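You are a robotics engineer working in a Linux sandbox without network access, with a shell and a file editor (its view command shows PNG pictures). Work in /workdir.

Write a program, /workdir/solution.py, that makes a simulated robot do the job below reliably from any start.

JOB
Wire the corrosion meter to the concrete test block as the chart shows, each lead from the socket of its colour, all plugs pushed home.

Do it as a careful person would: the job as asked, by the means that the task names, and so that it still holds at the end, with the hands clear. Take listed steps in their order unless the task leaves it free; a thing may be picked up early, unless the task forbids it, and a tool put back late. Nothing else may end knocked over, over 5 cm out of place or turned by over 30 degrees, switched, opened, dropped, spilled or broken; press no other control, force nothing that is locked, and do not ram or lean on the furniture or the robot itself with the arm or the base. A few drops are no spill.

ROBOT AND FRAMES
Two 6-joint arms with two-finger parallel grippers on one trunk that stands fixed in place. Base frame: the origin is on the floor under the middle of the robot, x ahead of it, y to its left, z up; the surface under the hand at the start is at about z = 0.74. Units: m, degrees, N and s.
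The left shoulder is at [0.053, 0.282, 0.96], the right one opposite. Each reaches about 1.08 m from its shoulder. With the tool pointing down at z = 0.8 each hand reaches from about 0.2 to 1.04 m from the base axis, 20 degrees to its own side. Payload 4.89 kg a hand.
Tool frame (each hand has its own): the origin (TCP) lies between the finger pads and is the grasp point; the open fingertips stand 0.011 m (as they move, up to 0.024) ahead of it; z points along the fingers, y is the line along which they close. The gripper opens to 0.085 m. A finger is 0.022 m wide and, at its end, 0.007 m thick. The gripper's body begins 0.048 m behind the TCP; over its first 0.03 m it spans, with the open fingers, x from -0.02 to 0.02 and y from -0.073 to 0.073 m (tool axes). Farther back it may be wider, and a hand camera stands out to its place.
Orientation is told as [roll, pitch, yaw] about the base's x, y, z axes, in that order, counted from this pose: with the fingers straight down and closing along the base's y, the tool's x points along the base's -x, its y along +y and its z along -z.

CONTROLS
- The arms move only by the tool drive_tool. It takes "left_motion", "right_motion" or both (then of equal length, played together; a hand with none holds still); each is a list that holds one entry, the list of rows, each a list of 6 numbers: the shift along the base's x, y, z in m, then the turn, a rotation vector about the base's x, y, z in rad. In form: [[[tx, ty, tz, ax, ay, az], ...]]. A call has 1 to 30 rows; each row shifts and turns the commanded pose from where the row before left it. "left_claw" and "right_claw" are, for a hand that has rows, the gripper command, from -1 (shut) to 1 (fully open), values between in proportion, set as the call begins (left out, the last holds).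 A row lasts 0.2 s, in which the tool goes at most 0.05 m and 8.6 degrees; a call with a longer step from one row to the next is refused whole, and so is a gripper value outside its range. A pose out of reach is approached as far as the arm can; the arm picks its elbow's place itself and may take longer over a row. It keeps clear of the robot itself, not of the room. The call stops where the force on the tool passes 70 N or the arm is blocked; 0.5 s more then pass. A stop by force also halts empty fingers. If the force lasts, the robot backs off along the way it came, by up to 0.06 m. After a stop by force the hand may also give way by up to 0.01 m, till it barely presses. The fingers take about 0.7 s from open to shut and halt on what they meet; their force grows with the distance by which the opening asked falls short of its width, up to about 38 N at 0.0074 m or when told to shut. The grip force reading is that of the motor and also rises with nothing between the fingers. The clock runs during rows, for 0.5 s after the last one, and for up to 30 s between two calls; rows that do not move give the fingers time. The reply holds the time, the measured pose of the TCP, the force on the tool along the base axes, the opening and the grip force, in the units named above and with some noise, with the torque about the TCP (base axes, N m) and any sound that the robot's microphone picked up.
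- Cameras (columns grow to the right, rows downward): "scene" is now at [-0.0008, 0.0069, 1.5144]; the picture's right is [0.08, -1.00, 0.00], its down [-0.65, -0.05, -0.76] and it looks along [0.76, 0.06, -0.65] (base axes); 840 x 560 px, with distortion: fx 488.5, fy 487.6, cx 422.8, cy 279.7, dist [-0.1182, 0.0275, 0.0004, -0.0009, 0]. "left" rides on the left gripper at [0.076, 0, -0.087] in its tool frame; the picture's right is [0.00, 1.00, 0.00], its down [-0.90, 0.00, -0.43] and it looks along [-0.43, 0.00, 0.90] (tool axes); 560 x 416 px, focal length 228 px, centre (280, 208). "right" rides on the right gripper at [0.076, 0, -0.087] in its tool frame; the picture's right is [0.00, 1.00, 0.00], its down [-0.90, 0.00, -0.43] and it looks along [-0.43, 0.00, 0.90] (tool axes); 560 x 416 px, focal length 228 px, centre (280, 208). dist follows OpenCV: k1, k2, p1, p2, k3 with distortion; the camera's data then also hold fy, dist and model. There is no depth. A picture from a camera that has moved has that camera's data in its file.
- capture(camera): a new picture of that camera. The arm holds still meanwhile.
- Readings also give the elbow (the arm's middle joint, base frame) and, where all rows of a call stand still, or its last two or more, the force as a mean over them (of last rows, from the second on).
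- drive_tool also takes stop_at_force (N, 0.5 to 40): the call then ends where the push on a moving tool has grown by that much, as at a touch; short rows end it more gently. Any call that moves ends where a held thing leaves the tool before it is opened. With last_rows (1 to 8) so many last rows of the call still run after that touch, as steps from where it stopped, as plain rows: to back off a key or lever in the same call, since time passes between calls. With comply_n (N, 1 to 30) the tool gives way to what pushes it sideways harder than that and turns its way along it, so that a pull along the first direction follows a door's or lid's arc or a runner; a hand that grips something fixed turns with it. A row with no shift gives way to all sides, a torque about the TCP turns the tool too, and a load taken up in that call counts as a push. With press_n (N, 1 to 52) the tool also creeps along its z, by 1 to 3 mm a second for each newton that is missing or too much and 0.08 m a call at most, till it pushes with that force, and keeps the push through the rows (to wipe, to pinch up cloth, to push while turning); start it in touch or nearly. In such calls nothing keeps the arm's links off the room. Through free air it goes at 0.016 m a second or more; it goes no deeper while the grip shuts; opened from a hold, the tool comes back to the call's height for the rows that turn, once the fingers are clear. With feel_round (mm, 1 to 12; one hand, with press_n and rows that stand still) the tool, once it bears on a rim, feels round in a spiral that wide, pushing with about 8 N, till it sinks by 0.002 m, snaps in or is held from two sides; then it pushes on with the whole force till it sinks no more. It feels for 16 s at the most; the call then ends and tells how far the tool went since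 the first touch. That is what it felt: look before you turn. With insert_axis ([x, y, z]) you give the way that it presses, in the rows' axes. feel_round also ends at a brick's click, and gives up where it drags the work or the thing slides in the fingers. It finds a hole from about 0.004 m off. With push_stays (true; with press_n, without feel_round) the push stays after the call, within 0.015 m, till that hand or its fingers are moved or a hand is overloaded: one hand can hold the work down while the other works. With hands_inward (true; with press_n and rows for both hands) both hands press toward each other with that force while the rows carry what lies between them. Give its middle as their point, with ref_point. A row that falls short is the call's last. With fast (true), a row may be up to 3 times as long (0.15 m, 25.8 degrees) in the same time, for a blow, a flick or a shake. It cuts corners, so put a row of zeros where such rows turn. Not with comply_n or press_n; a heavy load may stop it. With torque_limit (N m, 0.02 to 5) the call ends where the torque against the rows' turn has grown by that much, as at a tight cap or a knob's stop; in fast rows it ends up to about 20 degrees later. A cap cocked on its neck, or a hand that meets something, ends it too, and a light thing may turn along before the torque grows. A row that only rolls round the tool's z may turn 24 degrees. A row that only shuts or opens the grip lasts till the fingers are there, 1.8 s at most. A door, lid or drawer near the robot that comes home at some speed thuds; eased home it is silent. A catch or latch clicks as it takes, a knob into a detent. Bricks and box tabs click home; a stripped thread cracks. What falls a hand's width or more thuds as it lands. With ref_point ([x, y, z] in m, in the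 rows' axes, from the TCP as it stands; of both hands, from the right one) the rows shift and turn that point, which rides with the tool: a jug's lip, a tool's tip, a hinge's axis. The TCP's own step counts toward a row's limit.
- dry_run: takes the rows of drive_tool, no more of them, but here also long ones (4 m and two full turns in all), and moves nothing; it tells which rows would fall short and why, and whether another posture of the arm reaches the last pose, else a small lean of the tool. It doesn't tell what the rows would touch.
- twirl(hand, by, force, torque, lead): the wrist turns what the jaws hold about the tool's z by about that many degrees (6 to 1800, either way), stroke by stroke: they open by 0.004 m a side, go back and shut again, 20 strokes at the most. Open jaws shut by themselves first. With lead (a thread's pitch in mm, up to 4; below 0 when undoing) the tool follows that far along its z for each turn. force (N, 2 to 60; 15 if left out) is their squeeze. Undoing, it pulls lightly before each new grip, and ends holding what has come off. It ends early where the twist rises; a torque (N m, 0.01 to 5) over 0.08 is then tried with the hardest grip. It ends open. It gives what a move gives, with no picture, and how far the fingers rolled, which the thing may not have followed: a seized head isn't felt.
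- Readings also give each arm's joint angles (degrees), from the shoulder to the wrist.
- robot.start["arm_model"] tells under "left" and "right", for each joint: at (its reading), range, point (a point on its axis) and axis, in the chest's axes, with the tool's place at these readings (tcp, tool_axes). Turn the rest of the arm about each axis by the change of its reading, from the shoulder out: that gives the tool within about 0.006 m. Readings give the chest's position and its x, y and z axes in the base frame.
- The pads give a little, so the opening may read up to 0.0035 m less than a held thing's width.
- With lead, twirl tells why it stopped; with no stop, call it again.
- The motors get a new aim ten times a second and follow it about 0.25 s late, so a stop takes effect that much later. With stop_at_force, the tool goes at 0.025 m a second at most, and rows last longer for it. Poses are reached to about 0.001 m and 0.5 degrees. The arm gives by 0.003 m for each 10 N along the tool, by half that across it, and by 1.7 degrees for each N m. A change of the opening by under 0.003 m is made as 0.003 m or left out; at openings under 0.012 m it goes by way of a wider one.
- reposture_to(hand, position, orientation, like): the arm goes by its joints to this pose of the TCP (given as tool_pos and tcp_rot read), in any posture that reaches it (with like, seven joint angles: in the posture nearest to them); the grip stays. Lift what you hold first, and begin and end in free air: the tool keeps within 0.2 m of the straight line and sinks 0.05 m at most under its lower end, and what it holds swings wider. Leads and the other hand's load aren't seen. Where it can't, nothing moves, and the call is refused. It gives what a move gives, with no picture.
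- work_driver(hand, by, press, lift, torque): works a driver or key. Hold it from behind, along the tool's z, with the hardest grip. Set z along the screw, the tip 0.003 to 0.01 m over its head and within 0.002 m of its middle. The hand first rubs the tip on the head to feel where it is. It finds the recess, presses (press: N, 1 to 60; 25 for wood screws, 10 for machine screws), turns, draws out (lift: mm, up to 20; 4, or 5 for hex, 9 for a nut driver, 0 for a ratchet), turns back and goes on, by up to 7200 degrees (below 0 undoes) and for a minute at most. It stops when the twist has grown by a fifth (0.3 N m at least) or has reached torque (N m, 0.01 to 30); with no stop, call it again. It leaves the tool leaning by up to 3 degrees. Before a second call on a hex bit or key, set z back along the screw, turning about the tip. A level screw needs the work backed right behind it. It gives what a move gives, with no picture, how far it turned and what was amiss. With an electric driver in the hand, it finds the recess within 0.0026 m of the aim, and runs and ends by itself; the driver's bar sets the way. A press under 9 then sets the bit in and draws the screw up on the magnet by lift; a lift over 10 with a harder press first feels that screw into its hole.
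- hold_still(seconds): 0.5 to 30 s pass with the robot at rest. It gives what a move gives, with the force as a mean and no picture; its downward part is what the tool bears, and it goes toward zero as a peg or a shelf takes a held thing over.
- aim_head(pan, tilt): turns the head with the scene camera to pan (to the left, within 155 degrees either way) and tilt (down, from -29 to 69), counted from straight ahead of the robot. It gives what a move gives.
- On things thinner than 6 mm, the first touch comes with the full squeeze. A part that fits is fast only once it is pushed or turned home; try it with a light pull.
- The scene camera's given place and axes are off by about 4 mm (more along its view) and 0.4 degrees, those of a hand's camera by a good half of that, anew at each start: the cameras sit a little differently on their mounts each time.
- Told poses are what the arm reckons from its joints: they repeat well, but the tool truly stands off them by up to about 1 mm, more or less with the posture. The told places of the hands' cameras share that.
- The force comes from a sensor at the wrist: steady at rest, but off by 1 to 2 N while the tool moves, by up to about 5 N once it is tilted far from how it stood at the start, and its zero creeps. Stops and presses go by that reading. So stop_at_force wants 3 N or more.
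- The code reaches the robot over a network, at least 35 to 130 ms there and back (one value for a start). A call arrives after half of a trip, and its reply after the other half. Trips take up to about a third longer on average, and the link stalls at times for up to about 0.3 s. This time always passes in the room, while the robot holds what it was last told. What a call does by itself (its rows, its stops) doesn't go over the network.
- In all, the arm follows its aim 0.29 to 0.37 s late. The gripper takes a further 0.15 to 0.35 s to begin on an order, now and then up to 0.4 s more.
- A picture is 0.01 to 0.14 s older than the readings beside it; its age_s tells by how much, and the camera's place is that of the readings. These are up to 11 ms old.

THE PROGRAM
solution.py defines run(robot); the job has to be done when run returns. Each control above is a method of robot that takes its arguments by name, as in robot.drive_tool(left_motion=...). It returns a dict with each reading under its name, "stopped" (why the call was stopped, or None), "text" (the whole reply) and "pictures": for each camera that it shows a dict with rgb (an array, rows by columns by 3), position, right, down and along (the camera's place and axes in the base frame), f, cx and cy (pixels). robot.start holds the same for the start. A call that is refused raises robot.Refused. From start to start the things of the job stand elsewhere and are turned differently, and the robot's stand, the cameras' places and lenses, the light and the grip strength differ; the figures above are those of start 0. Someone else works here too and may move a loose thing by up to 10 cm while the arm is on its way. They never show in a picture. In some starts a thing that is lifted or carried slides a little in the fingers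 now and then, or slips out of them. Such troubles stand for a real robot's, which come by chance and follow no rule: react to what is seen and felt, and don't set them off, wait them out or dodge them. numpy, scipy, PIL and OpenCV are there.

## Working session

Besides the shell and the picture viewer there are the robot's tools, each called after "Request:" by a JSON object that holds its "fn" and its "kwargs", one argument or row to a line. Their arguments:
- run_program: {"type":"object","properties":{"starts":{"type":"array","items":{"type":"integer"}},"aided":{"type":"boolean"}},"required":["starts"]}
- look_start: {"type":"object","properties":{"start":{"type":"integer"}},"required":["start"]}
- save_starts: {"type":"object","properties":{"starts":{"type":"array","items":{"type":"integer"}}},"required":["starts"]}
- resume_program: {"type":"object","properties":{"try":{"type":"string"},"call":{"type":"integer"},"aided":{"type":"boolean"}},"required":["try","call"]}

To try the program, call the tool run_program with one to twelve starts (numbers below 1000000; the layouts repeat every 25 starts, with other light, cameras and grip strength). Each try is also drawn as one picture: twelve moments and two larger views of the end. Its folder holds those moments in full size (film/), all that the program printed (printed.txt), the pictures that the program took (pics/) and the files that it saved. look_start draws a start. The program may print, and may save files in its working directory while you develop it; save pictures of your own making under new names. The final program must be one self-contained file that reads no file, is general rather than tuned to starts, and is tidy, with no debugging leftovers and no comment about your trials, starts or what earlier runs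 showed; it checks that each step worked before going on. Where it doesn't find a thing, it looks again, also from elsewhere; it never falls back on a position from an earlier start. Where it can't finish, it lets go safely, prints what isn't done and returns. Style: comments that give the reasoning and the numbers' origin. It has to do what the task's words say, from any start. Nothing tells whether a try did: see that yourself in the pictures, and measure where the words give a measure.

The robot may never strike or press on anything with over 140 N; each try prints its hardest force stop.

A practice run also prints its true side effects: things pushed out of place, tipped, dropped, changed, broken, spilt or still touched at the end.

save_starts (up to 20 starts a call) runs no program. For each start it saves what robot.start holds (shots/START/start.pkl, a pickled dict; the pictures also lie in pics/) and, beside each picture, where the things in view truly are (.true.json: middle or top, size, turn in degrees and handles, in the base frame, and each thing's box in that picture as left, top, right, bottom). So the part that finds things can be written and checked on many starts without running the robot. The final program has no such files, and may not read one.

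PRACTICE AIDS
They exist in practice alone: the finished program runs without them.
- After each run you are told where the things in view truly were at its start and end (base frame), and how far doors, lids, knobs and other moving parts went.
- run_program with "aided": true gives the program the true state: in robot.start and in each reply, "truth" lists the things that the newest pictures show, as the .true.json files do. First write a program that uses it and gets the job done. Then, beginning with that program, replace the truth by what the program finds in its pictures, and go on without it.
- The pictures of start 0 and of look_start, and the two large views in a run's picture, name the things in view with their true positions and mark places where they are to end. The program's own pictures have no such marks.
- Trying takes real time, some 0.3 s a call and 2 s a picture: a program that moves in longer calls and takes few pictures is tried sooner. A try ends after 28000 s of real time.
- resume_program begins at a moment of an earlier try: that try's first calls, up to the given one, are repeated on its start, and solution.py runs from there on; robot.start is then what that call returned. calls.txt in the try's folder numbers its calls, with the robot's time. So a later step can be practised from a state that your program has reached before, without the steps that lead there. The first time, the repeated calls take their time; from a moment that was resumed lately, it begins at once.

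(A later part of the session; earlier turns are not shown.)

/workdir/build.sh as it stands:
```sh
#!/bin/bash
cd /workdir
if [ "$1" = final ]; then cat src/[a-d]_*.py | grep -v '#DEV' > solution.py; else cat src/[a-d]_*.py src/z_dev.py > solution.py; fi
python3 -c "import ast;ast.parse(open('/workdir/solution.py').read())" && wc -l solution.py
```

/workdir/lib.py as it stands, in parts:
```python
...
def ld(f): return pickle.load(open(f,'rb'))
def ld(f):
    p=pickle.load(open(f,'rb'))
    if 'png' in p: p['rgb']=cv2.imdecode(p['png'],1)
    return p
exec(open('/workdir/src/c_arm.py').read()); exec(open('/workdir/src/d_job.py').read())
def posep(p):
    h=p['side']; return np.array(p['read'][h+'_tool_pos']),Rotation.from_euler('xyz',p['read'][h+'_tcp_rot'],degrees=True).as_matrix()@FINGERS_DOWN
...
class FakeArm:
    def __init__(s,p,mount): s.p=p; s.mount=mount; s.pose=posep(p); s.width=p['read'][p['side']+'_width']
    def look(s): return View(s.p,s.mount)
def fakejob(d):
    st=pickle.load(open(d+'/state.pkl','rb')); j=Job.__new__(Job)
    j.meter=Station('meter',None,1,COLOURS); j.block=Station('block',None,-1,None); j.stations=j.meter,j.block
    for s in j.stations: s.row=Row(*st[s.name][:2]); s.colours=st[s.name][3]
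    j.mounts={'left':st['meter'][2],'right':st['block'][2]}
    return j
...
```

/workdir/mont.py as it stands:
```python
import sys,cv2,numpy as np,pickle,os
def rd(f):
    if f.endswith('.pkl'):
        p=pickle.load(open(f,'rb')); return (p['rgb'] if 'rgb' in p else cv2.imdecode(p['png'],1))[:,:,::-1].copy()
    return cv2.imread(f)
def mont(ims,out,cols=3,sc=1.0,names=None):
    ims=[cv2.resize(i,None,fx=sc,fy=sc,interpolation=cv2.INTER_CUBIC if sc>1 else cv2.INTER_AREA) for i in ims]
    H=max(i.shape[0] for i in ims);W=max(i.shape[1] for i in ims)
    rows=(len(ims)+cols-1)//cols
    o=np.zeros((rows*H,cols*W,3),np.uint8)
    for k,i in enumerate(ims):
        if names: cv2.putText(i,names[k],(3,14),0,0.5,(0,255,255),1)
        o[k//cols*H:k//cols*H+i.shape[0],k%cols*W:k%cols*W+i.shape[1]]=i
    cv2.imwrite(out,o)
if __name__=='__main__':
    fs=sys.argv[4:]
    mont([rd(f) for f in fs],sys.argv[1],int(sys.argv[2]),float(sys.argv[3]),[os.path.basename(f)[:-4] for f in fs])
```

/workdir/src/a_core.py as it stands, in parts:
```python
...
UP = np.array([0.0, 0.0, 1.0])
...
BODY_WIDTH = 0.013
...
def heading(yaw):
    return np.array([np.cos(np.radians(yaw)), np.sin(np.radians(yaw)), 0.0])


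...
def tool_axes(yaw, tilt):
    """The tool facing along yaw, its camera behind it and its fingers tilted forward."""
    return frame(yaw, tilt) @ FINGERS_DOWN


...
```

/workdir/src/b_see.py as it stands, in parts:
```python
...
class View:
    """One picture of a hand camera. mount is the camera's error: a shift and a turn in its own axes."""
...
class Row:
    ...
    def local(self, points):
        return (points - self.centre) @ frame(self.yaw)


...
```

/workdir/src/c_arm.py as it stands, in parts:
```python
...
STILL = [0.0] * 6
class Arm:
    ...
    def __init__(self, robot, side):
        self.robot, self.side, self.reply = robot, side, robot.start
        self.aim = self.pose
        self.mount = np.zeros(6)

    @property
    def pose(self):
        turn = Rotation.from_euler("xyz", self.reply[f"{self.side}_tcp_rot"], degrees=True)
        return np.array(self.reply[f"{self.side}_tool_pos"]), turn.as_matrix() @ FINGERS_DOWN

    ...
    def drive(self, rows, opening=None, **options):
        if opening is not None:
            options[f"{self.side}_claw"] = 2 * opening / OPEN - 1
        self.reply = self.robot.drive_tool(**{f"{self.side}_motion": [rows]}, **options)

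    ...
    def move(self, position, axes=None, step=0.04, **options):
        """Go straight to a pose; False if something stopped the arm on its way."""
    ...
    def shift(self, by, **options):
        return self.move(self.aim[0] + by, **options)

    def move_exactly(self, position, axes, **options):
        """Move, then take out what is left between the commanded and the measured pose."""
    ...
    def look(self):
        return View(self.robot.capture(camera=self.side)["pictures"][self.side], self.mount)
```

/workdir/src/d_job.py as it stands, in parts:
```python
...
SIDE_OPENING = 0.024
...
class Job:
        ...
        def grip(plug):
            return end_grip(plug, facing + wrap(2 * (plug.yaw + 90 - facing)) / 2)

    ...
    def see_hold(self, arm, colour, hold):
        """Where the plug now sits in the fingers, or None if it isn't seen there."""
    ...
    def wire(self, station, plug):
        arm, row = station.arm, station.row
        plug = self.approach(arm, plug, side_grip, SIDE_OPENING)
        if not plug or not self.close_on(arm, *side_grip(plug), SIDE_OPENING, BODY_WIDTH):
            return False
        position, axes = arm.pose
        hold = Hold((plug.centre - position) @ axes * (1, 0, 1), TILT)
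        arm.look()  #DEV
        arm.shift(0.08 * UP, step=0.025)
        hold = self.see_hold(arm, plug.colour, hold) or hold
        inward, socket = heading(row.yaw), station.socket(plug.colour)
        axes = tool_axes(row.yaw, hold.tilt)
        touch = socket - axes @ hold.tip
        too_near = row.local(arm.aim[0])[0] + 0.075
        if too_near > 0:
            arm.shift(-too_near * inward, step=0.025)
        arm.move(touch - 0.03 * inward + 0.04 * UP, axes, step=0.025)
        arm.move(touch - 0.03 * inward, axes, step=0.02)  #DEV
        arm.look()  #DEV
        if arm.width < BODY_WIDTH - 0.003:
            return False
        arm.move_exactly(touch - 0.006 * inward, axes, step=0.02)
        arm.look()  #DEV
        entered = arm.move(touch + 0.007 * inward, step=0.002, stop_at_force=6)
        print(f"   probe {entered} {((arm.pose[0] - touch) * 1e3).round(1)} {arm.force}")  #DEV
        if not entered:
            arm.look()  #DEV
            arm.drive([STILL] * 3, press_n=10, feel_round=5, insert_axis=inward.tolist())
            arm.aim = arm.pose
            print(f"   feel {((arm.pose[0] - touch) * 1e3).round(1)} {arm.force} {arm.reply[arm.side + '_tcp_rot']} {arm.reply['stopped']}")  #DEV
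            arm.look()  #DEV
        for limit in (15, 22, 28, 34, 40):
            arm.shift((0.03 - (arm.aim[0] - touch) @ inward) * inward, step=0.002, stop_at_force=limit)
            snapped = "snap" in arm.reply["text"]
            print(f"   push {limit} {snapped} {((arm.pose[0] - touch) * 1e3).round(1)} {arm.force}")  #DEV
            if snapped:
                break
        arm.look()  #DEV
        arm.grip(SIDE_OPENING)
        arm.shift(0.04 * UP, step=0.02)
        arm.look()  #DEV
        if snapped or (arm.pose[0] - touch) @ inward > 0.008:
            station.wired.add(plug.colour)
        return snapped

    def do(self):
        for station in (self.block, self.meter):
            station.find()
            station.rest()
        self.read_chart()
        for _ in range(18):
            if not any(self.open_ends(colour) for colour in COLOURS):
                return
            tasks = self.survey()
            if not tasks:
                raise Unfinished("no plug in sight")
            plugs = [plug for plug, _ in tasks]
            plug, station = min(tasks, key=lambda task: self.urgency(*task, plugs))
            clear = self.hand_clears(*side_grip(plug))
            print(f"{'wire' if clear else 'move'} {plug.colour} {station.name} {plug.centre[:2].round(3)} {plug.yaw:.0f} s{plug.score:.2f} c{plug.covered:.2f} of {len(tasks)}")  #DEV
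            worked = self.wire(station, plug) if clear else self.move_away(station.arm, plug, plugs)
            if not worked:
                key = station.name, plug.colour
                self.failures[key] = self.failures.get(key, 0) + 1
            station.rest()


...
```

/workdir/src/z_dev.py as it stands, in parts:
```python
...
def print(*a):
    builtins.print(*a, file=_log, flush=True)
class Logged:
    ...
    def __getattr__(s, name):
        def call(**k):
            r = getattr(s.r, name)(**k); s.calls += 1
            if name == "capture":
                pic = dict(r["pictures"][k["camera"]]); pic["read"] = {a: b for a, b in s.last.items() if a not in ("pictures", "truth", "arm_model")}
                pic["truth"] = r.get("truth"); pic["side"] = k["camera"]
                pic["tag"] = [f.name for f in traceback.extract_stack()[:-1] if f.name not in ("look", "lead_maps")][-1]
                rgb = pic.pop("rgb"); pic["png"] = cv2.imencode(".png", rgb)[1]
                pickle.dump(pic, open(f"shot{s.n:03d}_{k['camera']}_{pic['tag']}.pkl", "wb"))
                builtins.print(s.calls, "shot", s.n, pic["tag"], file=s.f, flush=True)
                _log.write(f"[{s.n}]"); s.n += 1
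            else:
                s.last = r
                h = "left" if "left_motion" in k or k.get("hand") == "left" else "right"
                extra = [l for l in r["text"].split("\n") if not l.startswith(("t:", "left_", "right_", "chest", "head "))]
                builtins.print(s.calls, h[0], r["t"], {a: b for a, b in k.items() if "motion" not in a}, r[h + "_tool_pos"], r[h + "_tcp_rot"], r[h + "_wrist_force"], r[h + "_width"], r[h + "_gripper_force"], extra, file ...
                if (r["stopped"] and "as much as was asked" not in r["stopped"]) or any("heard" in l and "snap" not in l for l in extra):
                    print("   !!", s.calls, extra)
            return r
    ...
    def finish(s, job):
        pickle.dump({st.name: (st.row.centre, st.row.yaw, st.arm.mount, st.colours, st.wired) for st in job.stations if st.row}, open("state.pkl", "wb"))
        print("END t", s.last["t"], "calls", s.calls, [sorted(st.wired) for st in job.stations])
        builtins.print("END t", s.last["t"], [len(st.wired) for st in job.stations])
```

View /workdir/v/a.png

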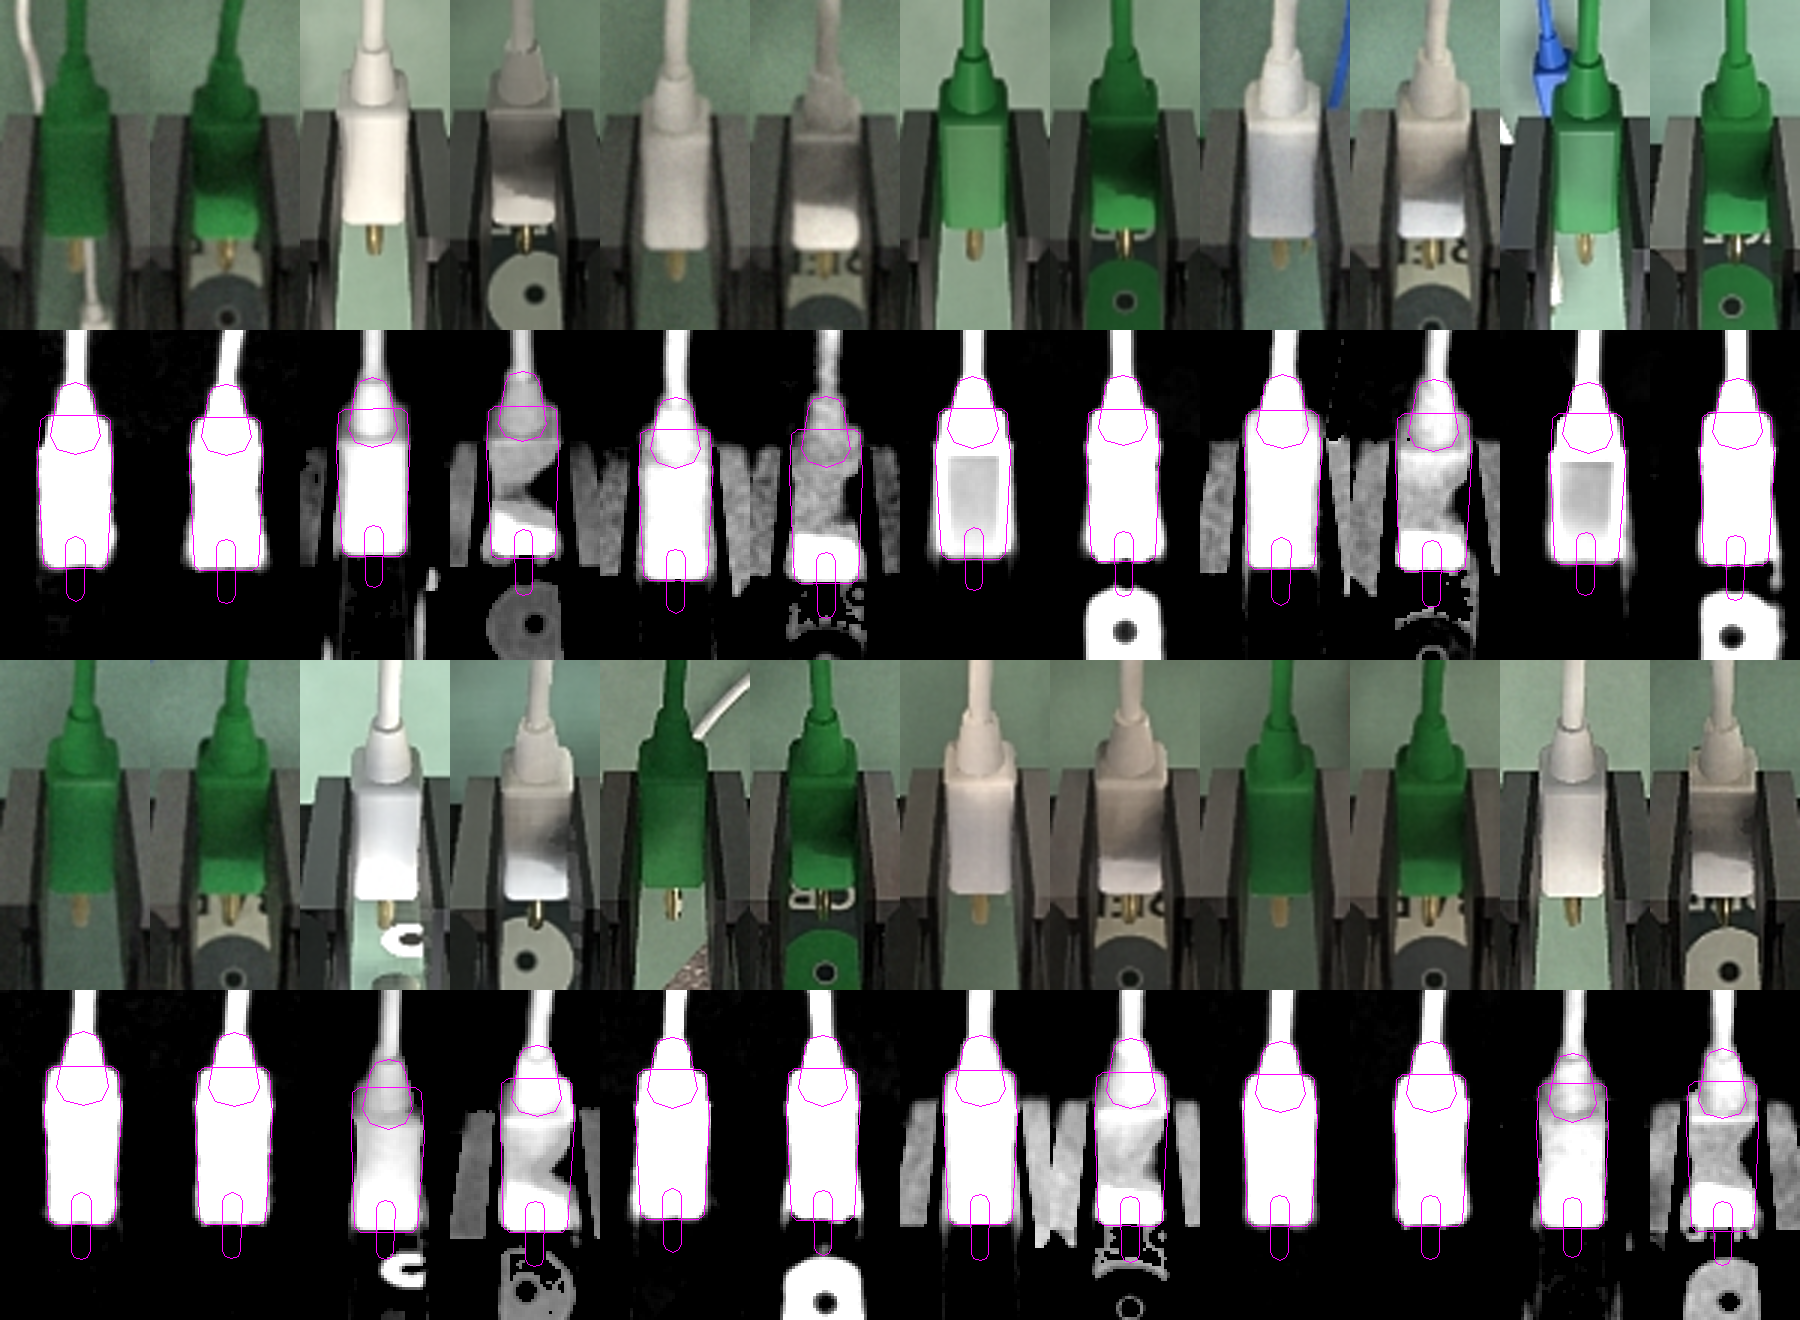

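```bash
cd /workdir && cat > t9.py <<'E'
from lib import *
d=sys.argv[1]
for f in sorted(glob.glob(d+'/shot*left*'))[:32]:
    p=ld(f); t,R=posep(p); A=np.array([p[k] for k in('right','down','along')])@R
    CA=np.array([[0,1,0],[-0.903,0,-0.4296],[-0.4296,0,0.903]])
    print(f[-28:-4],p['read']['left_tcp_rot'],((p['position']-t)@R*1e3).round(1),np.degrees(Rotation.from_matrix(CA.T@A).as_rotvec()).round(2))
E
python3 t9.py runs/008_start1
```

```text
start1/shot006_left_find [-0.1, -11.9, -0.1] [ 75.4   0.6 -86.7] [ 0.02  0.15 -0.06]
start1/shot007_left_find [0.3, -40.0, 34.6] [ 75.    0.3 -86.4] [-0.12  0.11 -0.02]
start1/shot008_left_find [0.2, -50.1, -0.1] [ 75.4   0.8 -86.7] [-0.09  0.12 -0.01]
start1/shot009_left_find [-0.1, -40.0, -34.8] [ 75.5   0.5 -86.7] [-0.02  0.07 -0.02]
start1/shot010_left_find [0.0, -13.2, -0.1] [ 75.1   0.6 -86.7] [ 0.01  0.05 -0.06]
start1/shot011_left_find [0.1, -13.2, -0.2] [ 75.4   0.3 -86.8] [-0.07  0.1  -0.01]
/shot012_left_read_chart [-0.3, -39.9, 0.3] [ 75.    0.8 -86.9] [-0.07  0.11 -0.01]
art1/shot013_left_survey [-0.2, 0.2, 0.1] [ 75.2   0.5 -86.8] [ 0.03  0.13 -0.01]
t1/shot015_left_approach [-0.2, -29.9, -2.6] [ 75.2   0.7 -87.2] [-0.08  0.06 -0.02]
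art1/shot016_left_survey [0.0, 0.1, 0.3] [ 75.1   1.  -87.2] [-0.02  0.09 -0.11]
art1/shot019_left_survey [0.0, 0.1, 0.2] [ 75.2   0.9 -87.3] [-0.02  0.08 -0.02]
art1/shot022_left_survey [0.0, 0.1, 0.2] [ 75.3   0.8 -87.3] [-0.02  0.09 -0.01]
art1/shot031_left_survey [0.0, 0.1, 0.3] [ 75.1   1.  -87.3] [-0.02  0.08 -0.1 ]
art1/shot042_left_survey [0.0, 0.1, 0.2] [ 75.2   0.9 -87.3] [-0.02  0.08 -0.02]
t1/shot044_left_approach [0.2, -12.9, 89.3] [ 74.9  -0.6 -87. ] [-0.01 -0.02  0.02]
start1/shot045_left_wire [0.2, -12.8, 89.3] [ 75.   -0.8 -86.6] [-0.01  0.06  0.  ]
t1/shot046_left_see_hold [0.0, -12.8, 89.4] [ 75.2  -0.5 -87.1] [-0.05 -0.01 -0.06]
start1/shot047_left_wire [-0.1, -17.0, 0.2] [ 75.    0.8 -87. ] [-0.03  0.05 -0.04]
start1/shot048_left_wire [-0.1, -17.0, 0.2] [ 75.1   1.1 -86.9] [-0.05  0.04 -0.04]
start1/shot049_left_wire [-0.1, -16.9, 0.2] [ 75.1   0.6 -86.9] [-0.05  0.13 -0.03]
start1/shot050_left_wire [0.1, -13.1, 0.1] [ 75.1   0.6 -87. ] [ 0.02  0.08 -0.02]
start1/shot051_left_wire [0.2, -12.9, 0.1] [ 75.5   0.4 -86.5] [-0.05  0.19 -0.05]
start1/shot052_left_wire [0.1, -13.1, 0.1] [ 75.3   0.8 -86.9] [-0.    0.12 -0.06]
art1/shot053_left_survey [0.0, -0.1, 0.1] [ 75.2   0.7 -87.1] [-0.04  0.09 -0.03]
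art1/shot064_left_survey [0.0, -0.1, 0.1] [ 75.    0.5 -87.1] [-0.04  0.1  -0.03]
art1/shot075_left_survey [0.0, -0.1, 0.1] [ 75.1   0.5 -87.2] [-0.04  0.1  -0.02]
t1/shot077_left_approach [0.2, -12.9, 91.0] [ 75.1  -0.5 -86.9] [-0.11  0.02 -0.06]
start1/shot078_left_wire [0.2, -12.9, 91.0] [ 75.   -0.7 -86.8] [-0.09 -0.   -0.07]
t1/shot079_left_see_hold [0.2, -12.9, 91.0] [ 75.1  -0.4 -87. ] [-0.09  0.02 -0.07]
start1/shot080_left_wire [0.1, -16.8, 0.4] [ 75.    1.1 -87.1] [-0.09  0.04 -0.07]
start1/shot081_left_wire [0.1, -16.8, -0.1] [ 75.1   1.  -86.9] [-0.08  0.04 -0.08]
start1/shot082_left_wire [0.1, -14.8, -0.2] [ 75.5   0.7 -86.7] [-0.    0.12  0.  ]
```

```bash
cd /workdir && python3 - <<'E'
p='/workdir/src/c_arm.py'; s=open(p).read()
s=s.replace('''        self.mount = np.zeros(6)

    @property
    def pose''','''        self.mount = np.zeros(6)
        position, axes = self.pose
        self.camera = (robot.start["pictures"][side]["position"] - position) @ axes

    @property
    def pose''')
s=s.replace('''        return View(self.robot.capture(camera=self.side)["pictures"][self.side], self.mount)
''','''        picture = self.robot.capture(camera=self.side)["pictures"][self.side]
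        # The camera's told place and the tool's differ by up to 1 mm with the posture. Reckoned
        # from the tool, whatever is seen lies in the same frame as the hand that is to reach it.
        position, axes = self.pose
        return View({**picture, "position": position + axes @ self.camera}, self.mount)
''')
open(p,'w').write(s)
p='/workdir/src/d_job.py'; s=open(p).read()
a=s.index("        arm.shift(0.08 * UP, step=0.025)"); b=s.index("    def do(self):")
s=s[:a]+'''        arm.shift(0.08 * UP, step=0.025)
        arm.look()  #DEV
        inward, socket = heading(row.yaw), station.socket(plug.colour)
        axes = tool_axes(row.yaw, hold.tilt)
        touch = socket - axes @ hold.tip
        too_near = row.local(arm.aim[0])[0] + 0.075
        if too_near > 0:
            arm.shift(-too_near * inward, step=0.025)
        arm.move(touch - 0.03 * inward + 0.04 * UP, axes, step=0.025)
        arm.move(touch - 0.03 * inward, axes, step=0.02)
        if arm.width < BODY_WIDTH - 0.003:
            return False
        seen = self.see_hold(arm, plug.colour, hold)
        if seen:
            if abs(seen.tilt - hold.tilt) > 5 or np.linalg.norm(seen.tip - hold.tip) > 0.004:
                print("   SLIPPED")  #DEV
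                hold = seen
            hold.centre[1] = seen.centre[1]
        axes = tool_axes(row.yaw, hold.tilt)
        touch = socket - axes @ hold.tip
        arm.move_exactly(touch - 0.006 * inward, axes, step=0.02)
        arm.look()  #DEV
        entered = arm.move(touch + 0.007 * inward, step=0.002, stop_at_force=6)
        print(f"   probe {entered} {((arm.pose[0] - touch) * 1e3).round(1)} {arm.force}")  #DEV
        snapped = False
        if not entered:
            arm.look()  #DEV
            arm.drive([STILL] * 3, press_n=10, feel_round=5, insert_axis=inward.tolist())
            arm.aim = arm.pose
            snapped = "snap" in arm.reply["text"]
            print(f"   feel {snapped} {((arm.pose[0] - touch) * 1e3).round(1)} {arm.force} {arm.reply[arm.side + '_tcp_rot']}")  #DEV
        for limit in (15, 22, 28, 34, 40):
            arm.shift((0.03 - (arm.aim[0] - touch) @ inward) * inward, step=0.002, stop_at_force=limit)
            print(f"   push {limit} {'snap' in arm.reply['text']} {((arm.pose[0] - touch) * 1e3).round(1)} {arm.force}")  #DEV
            if snapped:
                break
            snapped = "snap" in arm.reply["text"]
        arm.look()  #DEV
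        arm.grip(SIDE_OPENING)
        arm.shift(0.04 * UP, step=0.02)
        arm.look()  #DEV
        if snapped or (arm.pose[0] - touch) @ inward > 0.008:
            station.wired.add(plug.colour)
        return snapped

'''+s[b:]
open(p,'w').write(s)
p='/workdir/src/z_dev.py'; s=open(p).read()
s=s.replace('''or any("heard" in l''','''and "it sank" not in r["stopped"] or any("heard" in l''').replace('''print("   !!", s.calls, extra)''','''print("   !!", s.calls, [e for e in extra if "joints allow" not in e])''')
s=s.replace("st.colours, st.wired)","st.colours, st.wired, st.arm.camera)")
open(p,'w').write(s)
p='/workdir/lib.py'; s=open(p).read()
s=s.replace("def look(s): return View(s.p,s.mount)","def look(s): return View({**s.p,'position':s.pose[0]+s.pose[1]@s.mount[1]},s.mount[0])")
s=s.replace("j.mounts={'left':st['meter'][2],'right':st['block'][2]}","j.mounts={'left':(st['meter'][2],st['meter'][5]),'right':(st['block'][2],st['block'][5])}")
open(p,'w').write(s)
E
./build.sh
```

```text
864 solution.py
```

Request:
{"fn": "run_program", "kwargs": {
  "starts": [2,3,4,6,7,8,9,10,11,12,13,14],
  "aided": true
}}

```text
start 2: the program ran to its end; ended at 491 s after 338 calls; force stops 0; side effects: none; picture: runs/009_start2/film.png
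truly, at the start (base frame, m): meter lead middle [0.815, 0.071, 0.743]; banana plug middle [0.78, 0.359, 0.746], turned -142.0 degrees; banana plug middle [0.861, -0.215, 0.746], turned -34.0 degrees; meter lead middle [0.827, -0.034, 0.743]; banana plug middle [0.803, 0.256, 0.749], turned -166.0 degrees; banana plug middle [0.842, -0.325, 0.746], turned 6.0 degrees; meter lead middle [0.685, 0.114, 0.742]; banana plug middle [0.696, 0.407, 0.746], turned 64.0 degrees; banana plug middle [0.675, -0.179, 0.746], turned 92.0 degrees; meter lead middle [0.77, -0.022, 0.742]; banana plug middle [0.734, 0.268, 0.746], turned 73.0 degrees; banana plug middle [0.806, -0.313, 0.746], turned 133.0 degrees; guard rod middle [0.925, 0.523, 0.818], turned 90.0 degrees; spool spacer middle [0.719, 0.542, 0.747], turned 90.0 degrees; spool spacer middle [0.784, 0.573, 0.747], turned 90.0 degrees; guard rod middle [0.925, 0.581, 0.818], turned 90.0 degrees
truly, at the end (base frame, m): meter lead middle [0.781, 0.045, 0.75]; banana plug middle [0.857, 0.211, 0.79], turned -20.0 degrees; banana plug middle [0.859, -0.211, 0.746], turned 167.0 degrees; meter lead middle [0.754, -0.051, 0.758]; banana plug middle [0.857, 0.161, 0.79], turned 82.0 degrees; banana plug middle [0.858, -0.259, 0.79], turned 137.0 degrees; meter lead middle [0.716, 0.022, 0.759]; banana plug middle [0.857, 0.111, 0.79], turned 50.0 degrees; banana plug middle [0.858, -0.109, 0.79], turned 145.0 degrees; meter lead middle [0.729, -0.041, 0.766]; banana plug middle [0.857, 0.061, 0.79], turned 85.0 degrees; banana plug middle [0.858, -0.159, 0.79], turned -90.0 degrees; guard rod middle [0.925, 0.523, 0.818], turned 90.0 degrees; spool spacer middle [0.719, 0.542, 0.747], turned 90.0 degrees; guard rod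 middle [0.925, 0.581, 0.818], turned 90.0 degrees; spool spacer middle [0.784, 0.573, 0.747], turned 90.0 degrees
END t 490.8 [4, 3]

start 3: the program ran to its end; ended at 506 s after 344 calls; force stops 0; side effects: none; picture: runs/009_start3/film.png
truly, at the start (base frame, m): meter lead middle [0.639, 0.025, 0.743]; banana plug middle [0.673, 0.314, 0.746], turned 24.0 degrees; banana plug middle [0.603, -0.265, 0.746], turned 175.0 degrees; meter lead middle [0.79, 0.045, 0.744]; banana plug middle [0.812, 0.337, 0.746], turned 3.0 degrees; banana plug middle [0.784, -0.246, 0.749], turned -177.0 degrees; meter lead middle [0.644, -0.097, 0.743]; banana plug middle [0.628, 0.195, 0.746], turned -46.0 degrees; banana plug middle [0.662, -0.388, 0.746], turned 108.0 degrees; meter lead middle [0.788, -0.108, 0.743]; banana plug middle [0.781, 0.182, 0.747], turned -93.0 degrees; banana plug middle [0.802, -0.398, 0.746], turned 2.0 degrees; spool spacer middle [0.67, 0.491, 0.747], turned 90.0 degrees
truly, at the end (base frame, m): meter lead middle [0.703, -0.046, 0.759]; banana plug middle [0.808, 0.16, 0.79], turned 102.0 degrees; banana plug middle [0.808, -0.26, 0.79], turned 132.0 degrees; meter lead middle [0.736, -0.113, 0.766]; banana plug middle [0.811, 0.107, 0.752], turned -98.0 degrees; banana plug middle [0.808, -0.31, 0.79], turned 115.0 degrees; meter lead middle [0.681, -0.075, 0.757]; banana plug middle [0.808, 0.06, 0.79], turned -65.0 degrees; banana plug middle [0.808, -0.16, 0.79], turned -118.0 degrees; meter lead middle [0.736, -0.156, 0.76]; banana plug middle [0.808, 0.01, 0.79], turned 77.0 degrees; banana plug middle [0.808, -0.21, 0.79], turned 9.0 degrees; guard rod middle [0.876, 0.471, 0.818], turned 90.0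 degrees; spool spacer middle [0.67, 0.491, 0.747], turned 90.0 degrees; guard rod middle [0.876, 0.53, 0.818], turned 90.0 degrees; spool spacer middle [0.735, 0.522, 0.747], turned 90.0 degrees
END t 505.9 [3, 4]

start 4: the program ran to its end; ended at 491 s after 334 calls; force stops 0; side effects: none; picture: runs/009_start4/film.png
truly, at the start (base frame, m): meter lead middle [0.733, 0.007, 0.742]; banana plug middle [0.685, 0.296, 0.746], turned 113.0 degrees; banana plug middle [0.786, -0.282, 0.746], turned 88.0 degrees; meter lead middle [0.76, 0.016, 0.743]; banana plug middle [0.792, 0.302, 0.746], turned -66.0 degrees; banana plug middle [0.738, -0.266, 0.746], turned 180.0 degrees; meter lead middle [0.621, -0.129, 0.742]; banana plug middle [0.614, 0.164, 0.746], turned 67.0 degrees; banana plug middle [0.628, -0.422, 0.746], turned 95.0 degrees; meter lead middle [0.806, -0.159, 0.742]; banana plug middle [0.791, 0.134, 0.746], turned 98.0 degrees; banana plug middle [0.823, -0.451, 0.746], turned 158.0 degrees
truly, at the end (base frame, m): meter lead middle [0.703, -0.051, 0.758]; banana plug middle [0.808, 0.16, 0.79], turned 19.0 degrees; banana plug middle [0.808, -0.26, 0.79], turned -176.0 degrees; meter lead middle [0.7, -0.099, 0.759]; banana plug middle [0.808, 0.11, 0.79], turned 91.0 degrees; banana plug middle [0.807, -0.31, 0.79], turned 119.0 degrees; meter lead middle [0.672, -0.091, 0.759]; banana plug middle [0.808, 0.06, 0.79], turned 78.0 degrees; banana plug middle [0.808, -0.16, 0.79], turned -172.0 degrees; meter lead middle [0.69, -0.122, 0.76]; banana plug middle [0.808, 0.01, 0.79], turned 31.0 degrees; banana plug middle [0.808, -0.21, 0.79], turned -60.0 degrees; guard rod middle [0.876, 0.472, 0.818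], turned 90.0 degrees; spool spacer middle [0.67, 0.491, 0.747], turned 90.0 degrees; guard rod middle [0.876, 0.53, 0.818], turned 90.0 degrees; spool spacer middle [0.735, 0.522, 0.747], turned 90.0 degrees
END t 490.8 [4, 4]

start 6: the program ran to its end; ended at 457 s after 324 calls; force stops 0; side effects: none; picture: runs/009_start6/film.png
truly, at the start (base frame, m): meter lead middle [0.7, -0.168, 0.742]; banana plug middle [0.662, 0.123, 0.746], turned 92.0 degrees; banana plug middle [0.739, -0.458, 0.746], turned 79.0 degrees; meter lead middle [0.775, -0.059, 0.742]; banana plug middle [0.771, 0.233, 0.746], turned 8.0 degrees; banana plug middle [0.774, -0.348, 0.746], turned 166.0 degrees; meter lead middle [0.612, -0.113, 0.742]; banana plug middle [0.624, 0.18, 0.746], turned 64.0 degrees; banana plug middle [0.601, -0.406, 0.746], turned 92.0 degrees; meter lead middle [0.766, -0.155, 0.743]; banana plug middle [0.724, 0.134, 0.746], turned 19.0 degrees; banana plug middle [0.81, -0.444, 0.746], turned 176.0 degrees; spool spacer middle [0.67, 0.491, 0.747], turned 90.0 degrees; guard rod middle [0.876, 0.471, 0.818], turned 90.0 degrees; spool spacer middle [0.67, 0.553, 0.747], turned 90.0 degrees; spool spacer middle [0.735, 0.522, 0.747], turned 90.0 degrees
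truly, at the end (base frame, m): meter lead middle [0.713, -0.066, 0.758]; banana plug middle [0.808, 0.16, 0.79], turned 73.0 degrees; banana plug middle [0.808, -0.26, 0.79], turned 154.0 degrees; meter lead middle [0.715, -0.087, 0.768]; banana plug middle [0.808, 0.11, 0.79], turned 83.0 degrees; banana plug middle [0.808, -0.31, 0.79], turned -112.0 degrees; meter lead middle [0.665, -0.067, 0.758]; banana plug middle [0.808, 0.06, 0.79], turned 24.0 degrees; banana plug middle [0.808, -0.16, 0.79], turned 130.0 degrees; meter lead middle [0.687, -0.13, 0.758]; banana plug middle [0.808, 0.01, 0.79], turned 88.0 degrees; banana plug middle [0.808, -0.21, 0.79], turned -85.0 degrees; guard rod middle [0.876, 0.471, 0.818], turned 90.0 degrees; spool spacer middle [0.67, 0.491, 0.747], turned 90.0 degrees; guard rod middle [0.876, 0.53, 0.818], turned 90.0 degrees; spool spacer middle [0.735, 0.522, 0.747], turned 90.0 degrees
END t 457.4 [4, 4]

start 7: the program ran to its end; ended at 448 s after 331 calls; force stops 0; side effects: none; picture: runs/009_start7/film.png
truly, at the start (base frame, m): meter lead middle [0.66, -0.025, 0.742]; banana plug middle [0.657, 0.265, 0.746], turned -55.0 degrees; banana plug middle [0.657, -0.316, 0.746], turned -23.0 degrees; meter lead middle [0.793, -0.03, 0.742]; banana plug middle [0.805, 0.263, 0.746], turned 58.0 degrees; banana plug middle [0.78, -0.322, 0.746], turned 82.0 degrees; meter lead middle [0.61, -0.194, 0.742]; banana plug middle [0.638, 0.088, 0.746], turned -28.0 degrees; banana plug middle [0.604, -0.482, 0.746], turned 101.0 degrees; meter lead middle [0.725, -0.079, 0.742]; banana plug middle [0.745, 0.213, 0.746], turned 62.0 degrees; banana plug middle [0.705, -0.371, 0.746], turned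 122.0 degrees
truly, at the end (base frame, m): meter lead middle [0.7, -0.101, 0.761]; banana plug middle [0.808, 0.11, 0.79], turned 127.0 degrees; banana plug middle [0.808, -0.31, 0.79], turned -106.0 degrees; meter lead middle [0.704, -0.15, 0.759]; banana plug middle [0.808, 0.06, 0.79], turned -45.0 degrees; banana plug middle [0.808, -0.36, 0.79], turned -141.0 degrees; meter lead middle [0.661, -0.1, 0.759]; banana plug middle [0.808, 0.01, 0.79], turned 42.0 degrees; banana plug middle [0.808, -0.21, 0.79], turned -139.0 degrees; meter lead middle [0.691, -0.108, 0.76]; banana plug middle [0.808, -0.04, 0.79], turned 97.0 degrees; banana plug middle [0.808, -0.26, 0.79], turned -132.0 degrees; guard rod middle [0.876, 0.422, 0.818], turned 90.0 degrees; spool spacer middle [0.67, 0.441, 0.747], turned 90.0 degrees; guard rod middle [0.876, 0.48, 0.818], turned 90.0 degrees; rod holder middle [0.875, 0.45, 0.76], turned -90.0 degrees
END t 448.2 [4, 4]

start 8: the program ran to its end; ended at 459 s after 312 calls; force stops 0; side effects: none; picture: runs/009_start8/film.png
truly, at the start (base frame, m): meter lead middle [0.654, -0.039, 0.743]; banana plug middle [0.644, 0.25, 0.746], turned 174.0 degrees; banana plug middle [0.667, -0.33, 0.746], turned -5.0 degrees; meter lead middle [0.767, -0.173, 0.742]; banana plug middle [0.784, 0.119, 0.746], turned 57.0 degrees; banana plug middle [0.75, -0.466, 0.746], turned 82.0 degrees; meter lead middle [0.637, -0.134, 0.743]; banana plug middle [0.651, 0.154, 0.75], turned 9.0 degrees; banana plug middle [0.634, -0.424, 0.746], turned -91.0 degrees; meter lead middle [0.742, -0.005, 0.742]; banana plug middle [0.758, 0.288, 0.746], turned 63.0 degrees; banana plug middle [0.725, -0.297, 0.746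], turned 123.0 degrees
truly, at the end (base frame, m): meter lead middle [0.702, -0.101, 0.759]; banana plug middle [0.808, 0.11, 0.79], turned 82.0 degrees; banana plug middle [0.808, -0.31, 0.79], turned 173.0 degrees; meter lead middle [0.716, -0.162, 0.757]; banana plug middle [0.808, 0.06, 0.79], turned 63.0 degrees; banana plug middle [0.808, -0.36, 0.79], turned 94.0 degrees; meter lead middle [0.672, -0.118, 0.757]; banana plug middle [0.808, 0.01, 0.79], turned -72.0 degrees; banana plug middle [0.808, -0.21, 0.79], turned -86.0 degrees; meter lead middle [0.71, -0.087, 0.763]; banana plug middle [0.808, -0.04, 0.79], turned -167.0 degrees; banana plug middle [0.808, -0.26, 0.79], turned -116.0 degrees; guard rod middle [0.876, 0.421, 0.818], turned 90.0 degrees; spool spacer middle [0.67, 0.441, 0.747], turned 90.0 degrees; guard rod middle [0.876, 0.48, 0.818], turned 90.0 degrees; spool spacer middle [0.735, 0.472, 0.747], turned 90.0 degrees
END t 459.2 [4, 4]

start 9: the program ran to its end; ended at 426 s after 301 calls; force stops 0; side effects: none; picture: runs/009_start9/film.png
truly, at the start (base frame, m): meter lead middle [0.597, -0.116, 0.742]; banana plug middle [0.597, 0.177, 0.746], turned 83.0 degrees; banana plug middle [0.598, -0.409, 0.746], turned 71.0 degrees; meter lead middle [0.77, -0.103, 0.742]; banana plug middle [0.792, 0.189, 0.746], turned 56.0 degrees; banana plug middle [0.748, -0.395, 0.746], turned 81.0 degrees; meter lead middle [0.662, -0.133, 0.743]; banana plug middle [0.669, 0.158, 0.746], turned 171.0 degrees; banana plug middle [0.656, -0.426, 0.746], turned 17.0 degrees; meter lead middle [0.659, -0.071, 0.742]; banana plug middle [0.634, 0.215, 0.746], turned 46.0 degrees; banana plug middle [0.713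, -0.357, 0.746], turned 144.0 degrees; spool spacer middle [0.67, 0.391, 0.747], turned 90.0 degrees
truly, at the end (base frame, m): meter lead middle [0.707, -0.159, 0.76]; banana plug middle [0.808, 0.06, 0.79], turned 65.0 degrees; banana plug middle [0.808, -0.36, 0.79], turned 152.0 degrees; meter lead middle [0.708, -0.197, 0.757]; banana plug middle [0.808, 0.01, 0.79], turned 103.0 degrees; banana plug middle [0.808, -0.41, 0.79], turned 163.0 degrees; meter lead middle [0.663, -0.154, 0.759]; banana plug middle [0.808, -0.04, 0.79], turned 5.0 degrees; banana plug middle [0.808, -0.26, 0.79], turned -136.0 degrees; meter lead middle [0.665, -0.175, 0.76]; banana plug middle [0.808, -0.09, 0.79], turned 131.0 degrees; banana plug middle [0.808, -0.31, 0.79], turned 104.0 degrees; guard rod middle [0.876, 0.371, 0.818], turned 90.0 degrees; guard rod middle [0.876, 0.43, 0.818], turned 90.0 degrees; rod holder middle [0.875, 0.4, 0.76], turned -90.0 degrees; wiring chart middle [1.086, -0.208, 0.918], turned -86.0 degrees
END t 426.2 [4, 4]

start 10: the program ran to its end; ended at 428 s after 304 calls; force stops 0; side effects: none; picture: runs/009_start10/film.png
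truly, at the start (base frame, m): meter lead middle [0.721, -0.231, 0.746]; banana plug middle [0.794, 0.052, 0.746], turned -102.0 degrees; banana plug middle [0.655, -0.518, 0.746], turned -17.0 degrees; meter lead middle [0.708, -0.082, 0.745]; banana plug middle [0.656, 0.206, 0.746], turned 14.0 degrees; banana plug middle [0.756, -0.367, 0.746], turned -159.0 degrees; meter lead middle [0.611, -0.22, 0.742]; banana plug middle [0.604, 0.073, 0.746], turned 67.0 degrees; banana plug middle [0.619, -0.513, 0.746], turned 95.0 degrees; meter lead middle [0.749, -0.076, 0.743]; banana plug middle [0.758, 0.216, 0.746], turned 38.0 degrees; banana plug middle [0.723, -0.367, 0.747], turned -93.0 degrees
truly, at the end (base frame, m): meter lead middle [0.711, -0.158, 0.762]; banana plug middle [0.808, 0.06, 0.79], turned 114.0 degrees; banana plug middle [0.808, -0.36, 0.79], turned 90.0 degrees; meter lead middle [0.71, -0.199, 0.762]; banana plug middle [0.808, 0.01, 0.79], turned -90.0 degrees; banana plug middle [0.808, -0.41, 0.79], turned -90.0 degrees; meter lead middle [0.661, -0.151, 0.761]; banana plug middle [0.808, -0.04, 0.79], turned 84.0 degrees; banana plug middle [0.808, -0.26, 0.79], turned 28.0 degrees; meter lead middle [0.7, -0.139, 0.761]; banana plug middle [0.808, -0.09, 0.79], turned 97.0 degrees; banana plug middle [0.808, -0.31, 0.79], turned -165.0 degrees; guard rod middle [0.876, 0.372, 0.818], turned 90.0 degrees; spool spacer middle [0.67, 0.391, 0.747], turned 90.0 degrees; wiring chart middle [1.107, -0.054, 0.918], turned -82.0 degrees; guard rod middle [0.876, 0.43, 0.818], turned 90.0 degrees
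END t 427.6 [4, 4]

start 11: the program ran to its end; ended at 479 s after 348 calls; force stops 0; side effects: none; picture: runs/009_start11/film.png
truly, at the start (base frame, m): meter lead middle [0.683, -0.079, 0.742]; banana plug middle [0.727, 0.208, 0.746], turned 50.0 degrees; banana plug middle [0.679, -0.372, 0.746], turned 73.0 degrees; meter lead middle [0.785, 0.069, 0.742]; banana plug middle [0.77, 0.362, 0.746], turned 68.0 degrees; banana plug middle [0.801, -0.223, 0.746], turned 81.0 degrees; meter lead middle [0.649, 0.008, 0.742]; banana plug middle [0.668, 0.301, 0.746], turned 58.0 degrees; banana plug middle [0.632, -0.284, 0.746], turned 87.0 degrees; meter lead middle [0.763, -0.134, 0.743]; banana plug middle [0.809, 0.156, 0.747], turned -108.0 degrees; banana plug middle [0.745, -0.426, 0.746], turned 105.0 degrees; spool spacer middle [0.67, 0.491, 0.747], turned 90.0 degrees; guard rod middle [0.876, 0.471, 0.818], turned 90.0 degrees; spool spacer middle [0.735, 0.522, 0.747], turned 90.0 degrees; spool spacer middle [0.67, 0.553, 0.747], turned 90.0 degrees
truly, at the end (base frame, m): meter lead middle [0.705, -0.055, 0.759]; banana plug middle [0.807, 0.16, 0.79], turned 89.0 degrees; banana plug middle [0.808, -0.26, 0.79], turned -143.0 degrees; meter lead middle [0.709, -0.09, 0.76]; banana plug middle [0.807, 0.11, 0.79], turned -89.0 degrees; banana plug middle [0.808, -0.31, 0.79], turned 115.0 degrees; meter lead middle [0.661, -0.049, 0.76]; banana plug middle [0.808, 0.06, 0.79], turned -40.0 degrees; banana plug middle [0.808, -0.16, 0.79], turned 138.0 degrees; meter lead middle [0.704, -0.106, 0.752]; banana plug middle [0.798, 0.134, 0.746], turned 152.0 degrees; banana plug middle [0.808, -0.21, 0.79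], turned 164.0 degrees; guard rod middle [0.876, 0.471, 0.818], turned 90.0 degrees; guard rod middle [0.876, 0.53, 0.818], turned 90.0 degrees; rod holder middle [0.875, 0.5, 0.76], turned -90.0 degrees
END t 478.9 [3, 4]

start 12: the program ran to its end; ended at 422 s after 310 calls; force stops 0; side effects: none; picture: runs/009_start12/film.png
truly, at the start (base frame, m): meter lead middle [0.695, 0.101, 0.744]; banana plug middle [0.713, 0.39, 0.746], turned -9.0 degrees; banana plug middle [0.673, -0.187, 0.749], turned -178.0 degrees; meter lead middle [0.749, 0.078, 0.742]; banana plug middle [0.757, 0.37, 0.746], turned 78.0 degrees; banana plug middle [0.704, -0.21, 0.746], turned 34.0 degrees; meter lead middle [0.686, -0.03, 0.743]; banana plug middle [0.684, 0.258, 0.747], turned -90.0 degrees; banana plug middle [0.684, -0.32, 0.746], turned -38.0 degrees; meter lead middle [0.77, -0.1, 0.742]; banana plug middle [0.776, 0.193, 0.746], turned 67.0 degrees; banana plug middle [0.762, -0.393, 0.746], turned 125.0 degrees
truly, at the end (base frame, m): meter lead middle [0.703, 0.003, 0.76]; banana plug middle [0.808, 0.21, 0.79], turned 136.0 degrees; banana plug middle [0.808, -0.21, 0.79], turned 103.0 degrees; meter lead middle [0.712, -0.061, 0.767]; banana plug middle [0.808, 0.16, 0.79], turned -90.0 degrees; banana plug middle [0.808, -0.26, 0.79], turned 160.0 degrees; meter lead middle [0.681, 0.01, 0.761]; banana plug middle [0.808, 0.11, 0.79], turned 170.0 degrees; banana plug middle [0.808, -0.11, 0.79], turned 136.0 degrees; meter lead middle [0.721, -0.089, 0.761]; banana plug middle [0.808, 0.06, 0.79], turned 46.0 degrees; banana plug middle [0.808, -0.16, 0.79], turned 116.0 degrees; guard rod middle [0.876, 0.522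, 0.818], turned 90.0 degrees; spool spacer middle [0.67, 0.541, 0.747], turned 90.0 degrees; guard rod middle [0.876, 0.58, 0.818], turned 90.0 degrees; spool spacer middle [0.735, 0.572, 0.747], turned 90.0 degrees
END t 421.7 [4, 4]

start 13: the program ran to its end; ended at 407 s after 291 calls; force stops 0; side effects: none; picture: runs/009_start13/film.png
truly, at the start (base frame, m): meter lead middle [0.688, 0.127, 0.742]; banana plug middle [0.716, 0.419, 0.746], turned 81.0 degrees; banana plug middle [0.66, -0.164, 0.746], turned 63.0 degrees; meter lead middle [0.782, 0.003, 0.742]; banana plug middle [0.763, 0.296, 0.746], turned 64.0 degrees; banana plug middle [0.8, -0.289, 0.746], turned 89.0 degrees; meter lead middle [0.703, -0.068, 0.743]; banana plug middle [0.651, 0.22, 0.746], turned 152.0 degrees; banana plug middle [0.735, -0.359, 0.746], turned 53.0 degrees; meter lead middle [0.705, -0.028, 0.742]; banana plug middle [0.72, 0.264, 0.746], turned 37.0 degrees; banana plug middle [0.69, -0.319, 0.746], turned 147.0 degrees
truly, at the end (base frame, m): meter lead middle [0.701, 0.052, 0.76]; banana plug middle [0.808, 0.26, 0.79], turned 69.0 degrees; banana plug middle [0.808, -0.16, 0.79], turned -102.0 degrees; meter lead middle [0.712, 0.002, 0.759]; banana plug middle [0.808, 0.21, 0.79], turned 82.0 degrees; banana plug middle [0.808, -0.21, 0.79], turned 122.0 degrees; meter lead middle [0.701, -0.02, 0.76]; banana plug middle [0.808, 0.16, 0.79], turned 63.0 degrees; banana plug middle [0.808, -0.06, 0.79], turned 177.0 degrees; meter lead middle [0.699, -0.009, 0.757]; banana plug middle [0.808, 0.11, 0.79], turned 153.0 degrees; banana plug middle [0.808, -0.11, 0.79], turned 120.0 degrees; guard rod middle [0.876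, 0.571, 0.818], turned 90.0 degrees; spool spacer middle [0.67, 0.591, 0.747], turned 90.0 degrees; guard rod middle [0.876, 0.63, 0.818], turned 90.0 degrees; spool spacer middle [0.735, 0.622, 0.747], turned 90.0 degrees
END t 407.4 [4, 4]

start 14: the program ran to its end; ended at 451 s after 316 calls; force stops 0; side effects: none; picture: runs/009_start14/film.png
truly, at the start (base frame, m): meter lead middle [0.723, 0.061, 0.742]; banana plug middle [0.746, 0.353, 0.746], turned 80.0 degrees; banana plug middle [0.7, -0.231, 0.746], turned 67.0 degrees; meter lead middle [0.802, 0.005, 0.743]; banana plug middle [0.801, 0.295, 0.746], turned -143.0 degrees; banana plug middle [0.816, -0.284, 0.749], turned 1.0 degrees; meter lead middle [0.656, 0.084, 0.742]; banana plug middle [0.649, 0.377, 0.746], turned 68.0 degrees; banana plug middle [0.664, -0.209, 0.746], turned 95.0 degrees; meter lead middle [0.787, -0.08, 0.744]; banana plug middle [0.785, 0.208, 0.746], turned -27.0 degrees; banana plug middle [0.811, -0.37, 0.746], turned 140.0 degrees; spool spacer middle [0.719, 0.542, 0.747], turned 90.0 degrees; guard rod middle [0.925, 0.523, 0.818], turned 90.0 degrees; spool spacer middle [0.784, 0.573, 0.747], turned 90.0 degrees
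truly, at the end (base frame, m): meter lead middle [0.752, -0.003, 0.759]; banana plug middle [0.857, 0.211, 0.79], turned -3.0 degrees; banana plug middle [0.858, -0.209, 0.79], turned 145.0 degrees; meter lead middle [0.748, -0.054, 0.755]; banana plug middle [0.845, 0.16, 0.789], turned -70.0 degrees; banana plug middle [0.858, -0.259, 0.79], turned 174.0 degrees; meter lead middle [0.711, 0.002, 0.76]; banana plug middle [0.857, 0.111, 0.79], turned 141.0 degrees; banana plug middle [0.858, -0.109, 0.79], turned -159.0 degrees; meter lead middle [0.743, -0.087, 0.759]; banana plug middle [0.857, 0.061, 0.79], turned 64.0 degrees; banana plug middle [0.858, -0.159, 0.79], turned 161.0 degrees; guard rod middle [0.925, 0.523, 0.818], turned 90.0 degrees; spool spacer middle [0.719, 0.542, 0.747], turned 90.0 degrees; guard rod middle [0.925, 0.581, 0.818], turned 90.0 degrees; wiring chart middle [1.15, 0.058, 0.918], turned -93.0 degrees
END t 451.2 [4, 4]
```

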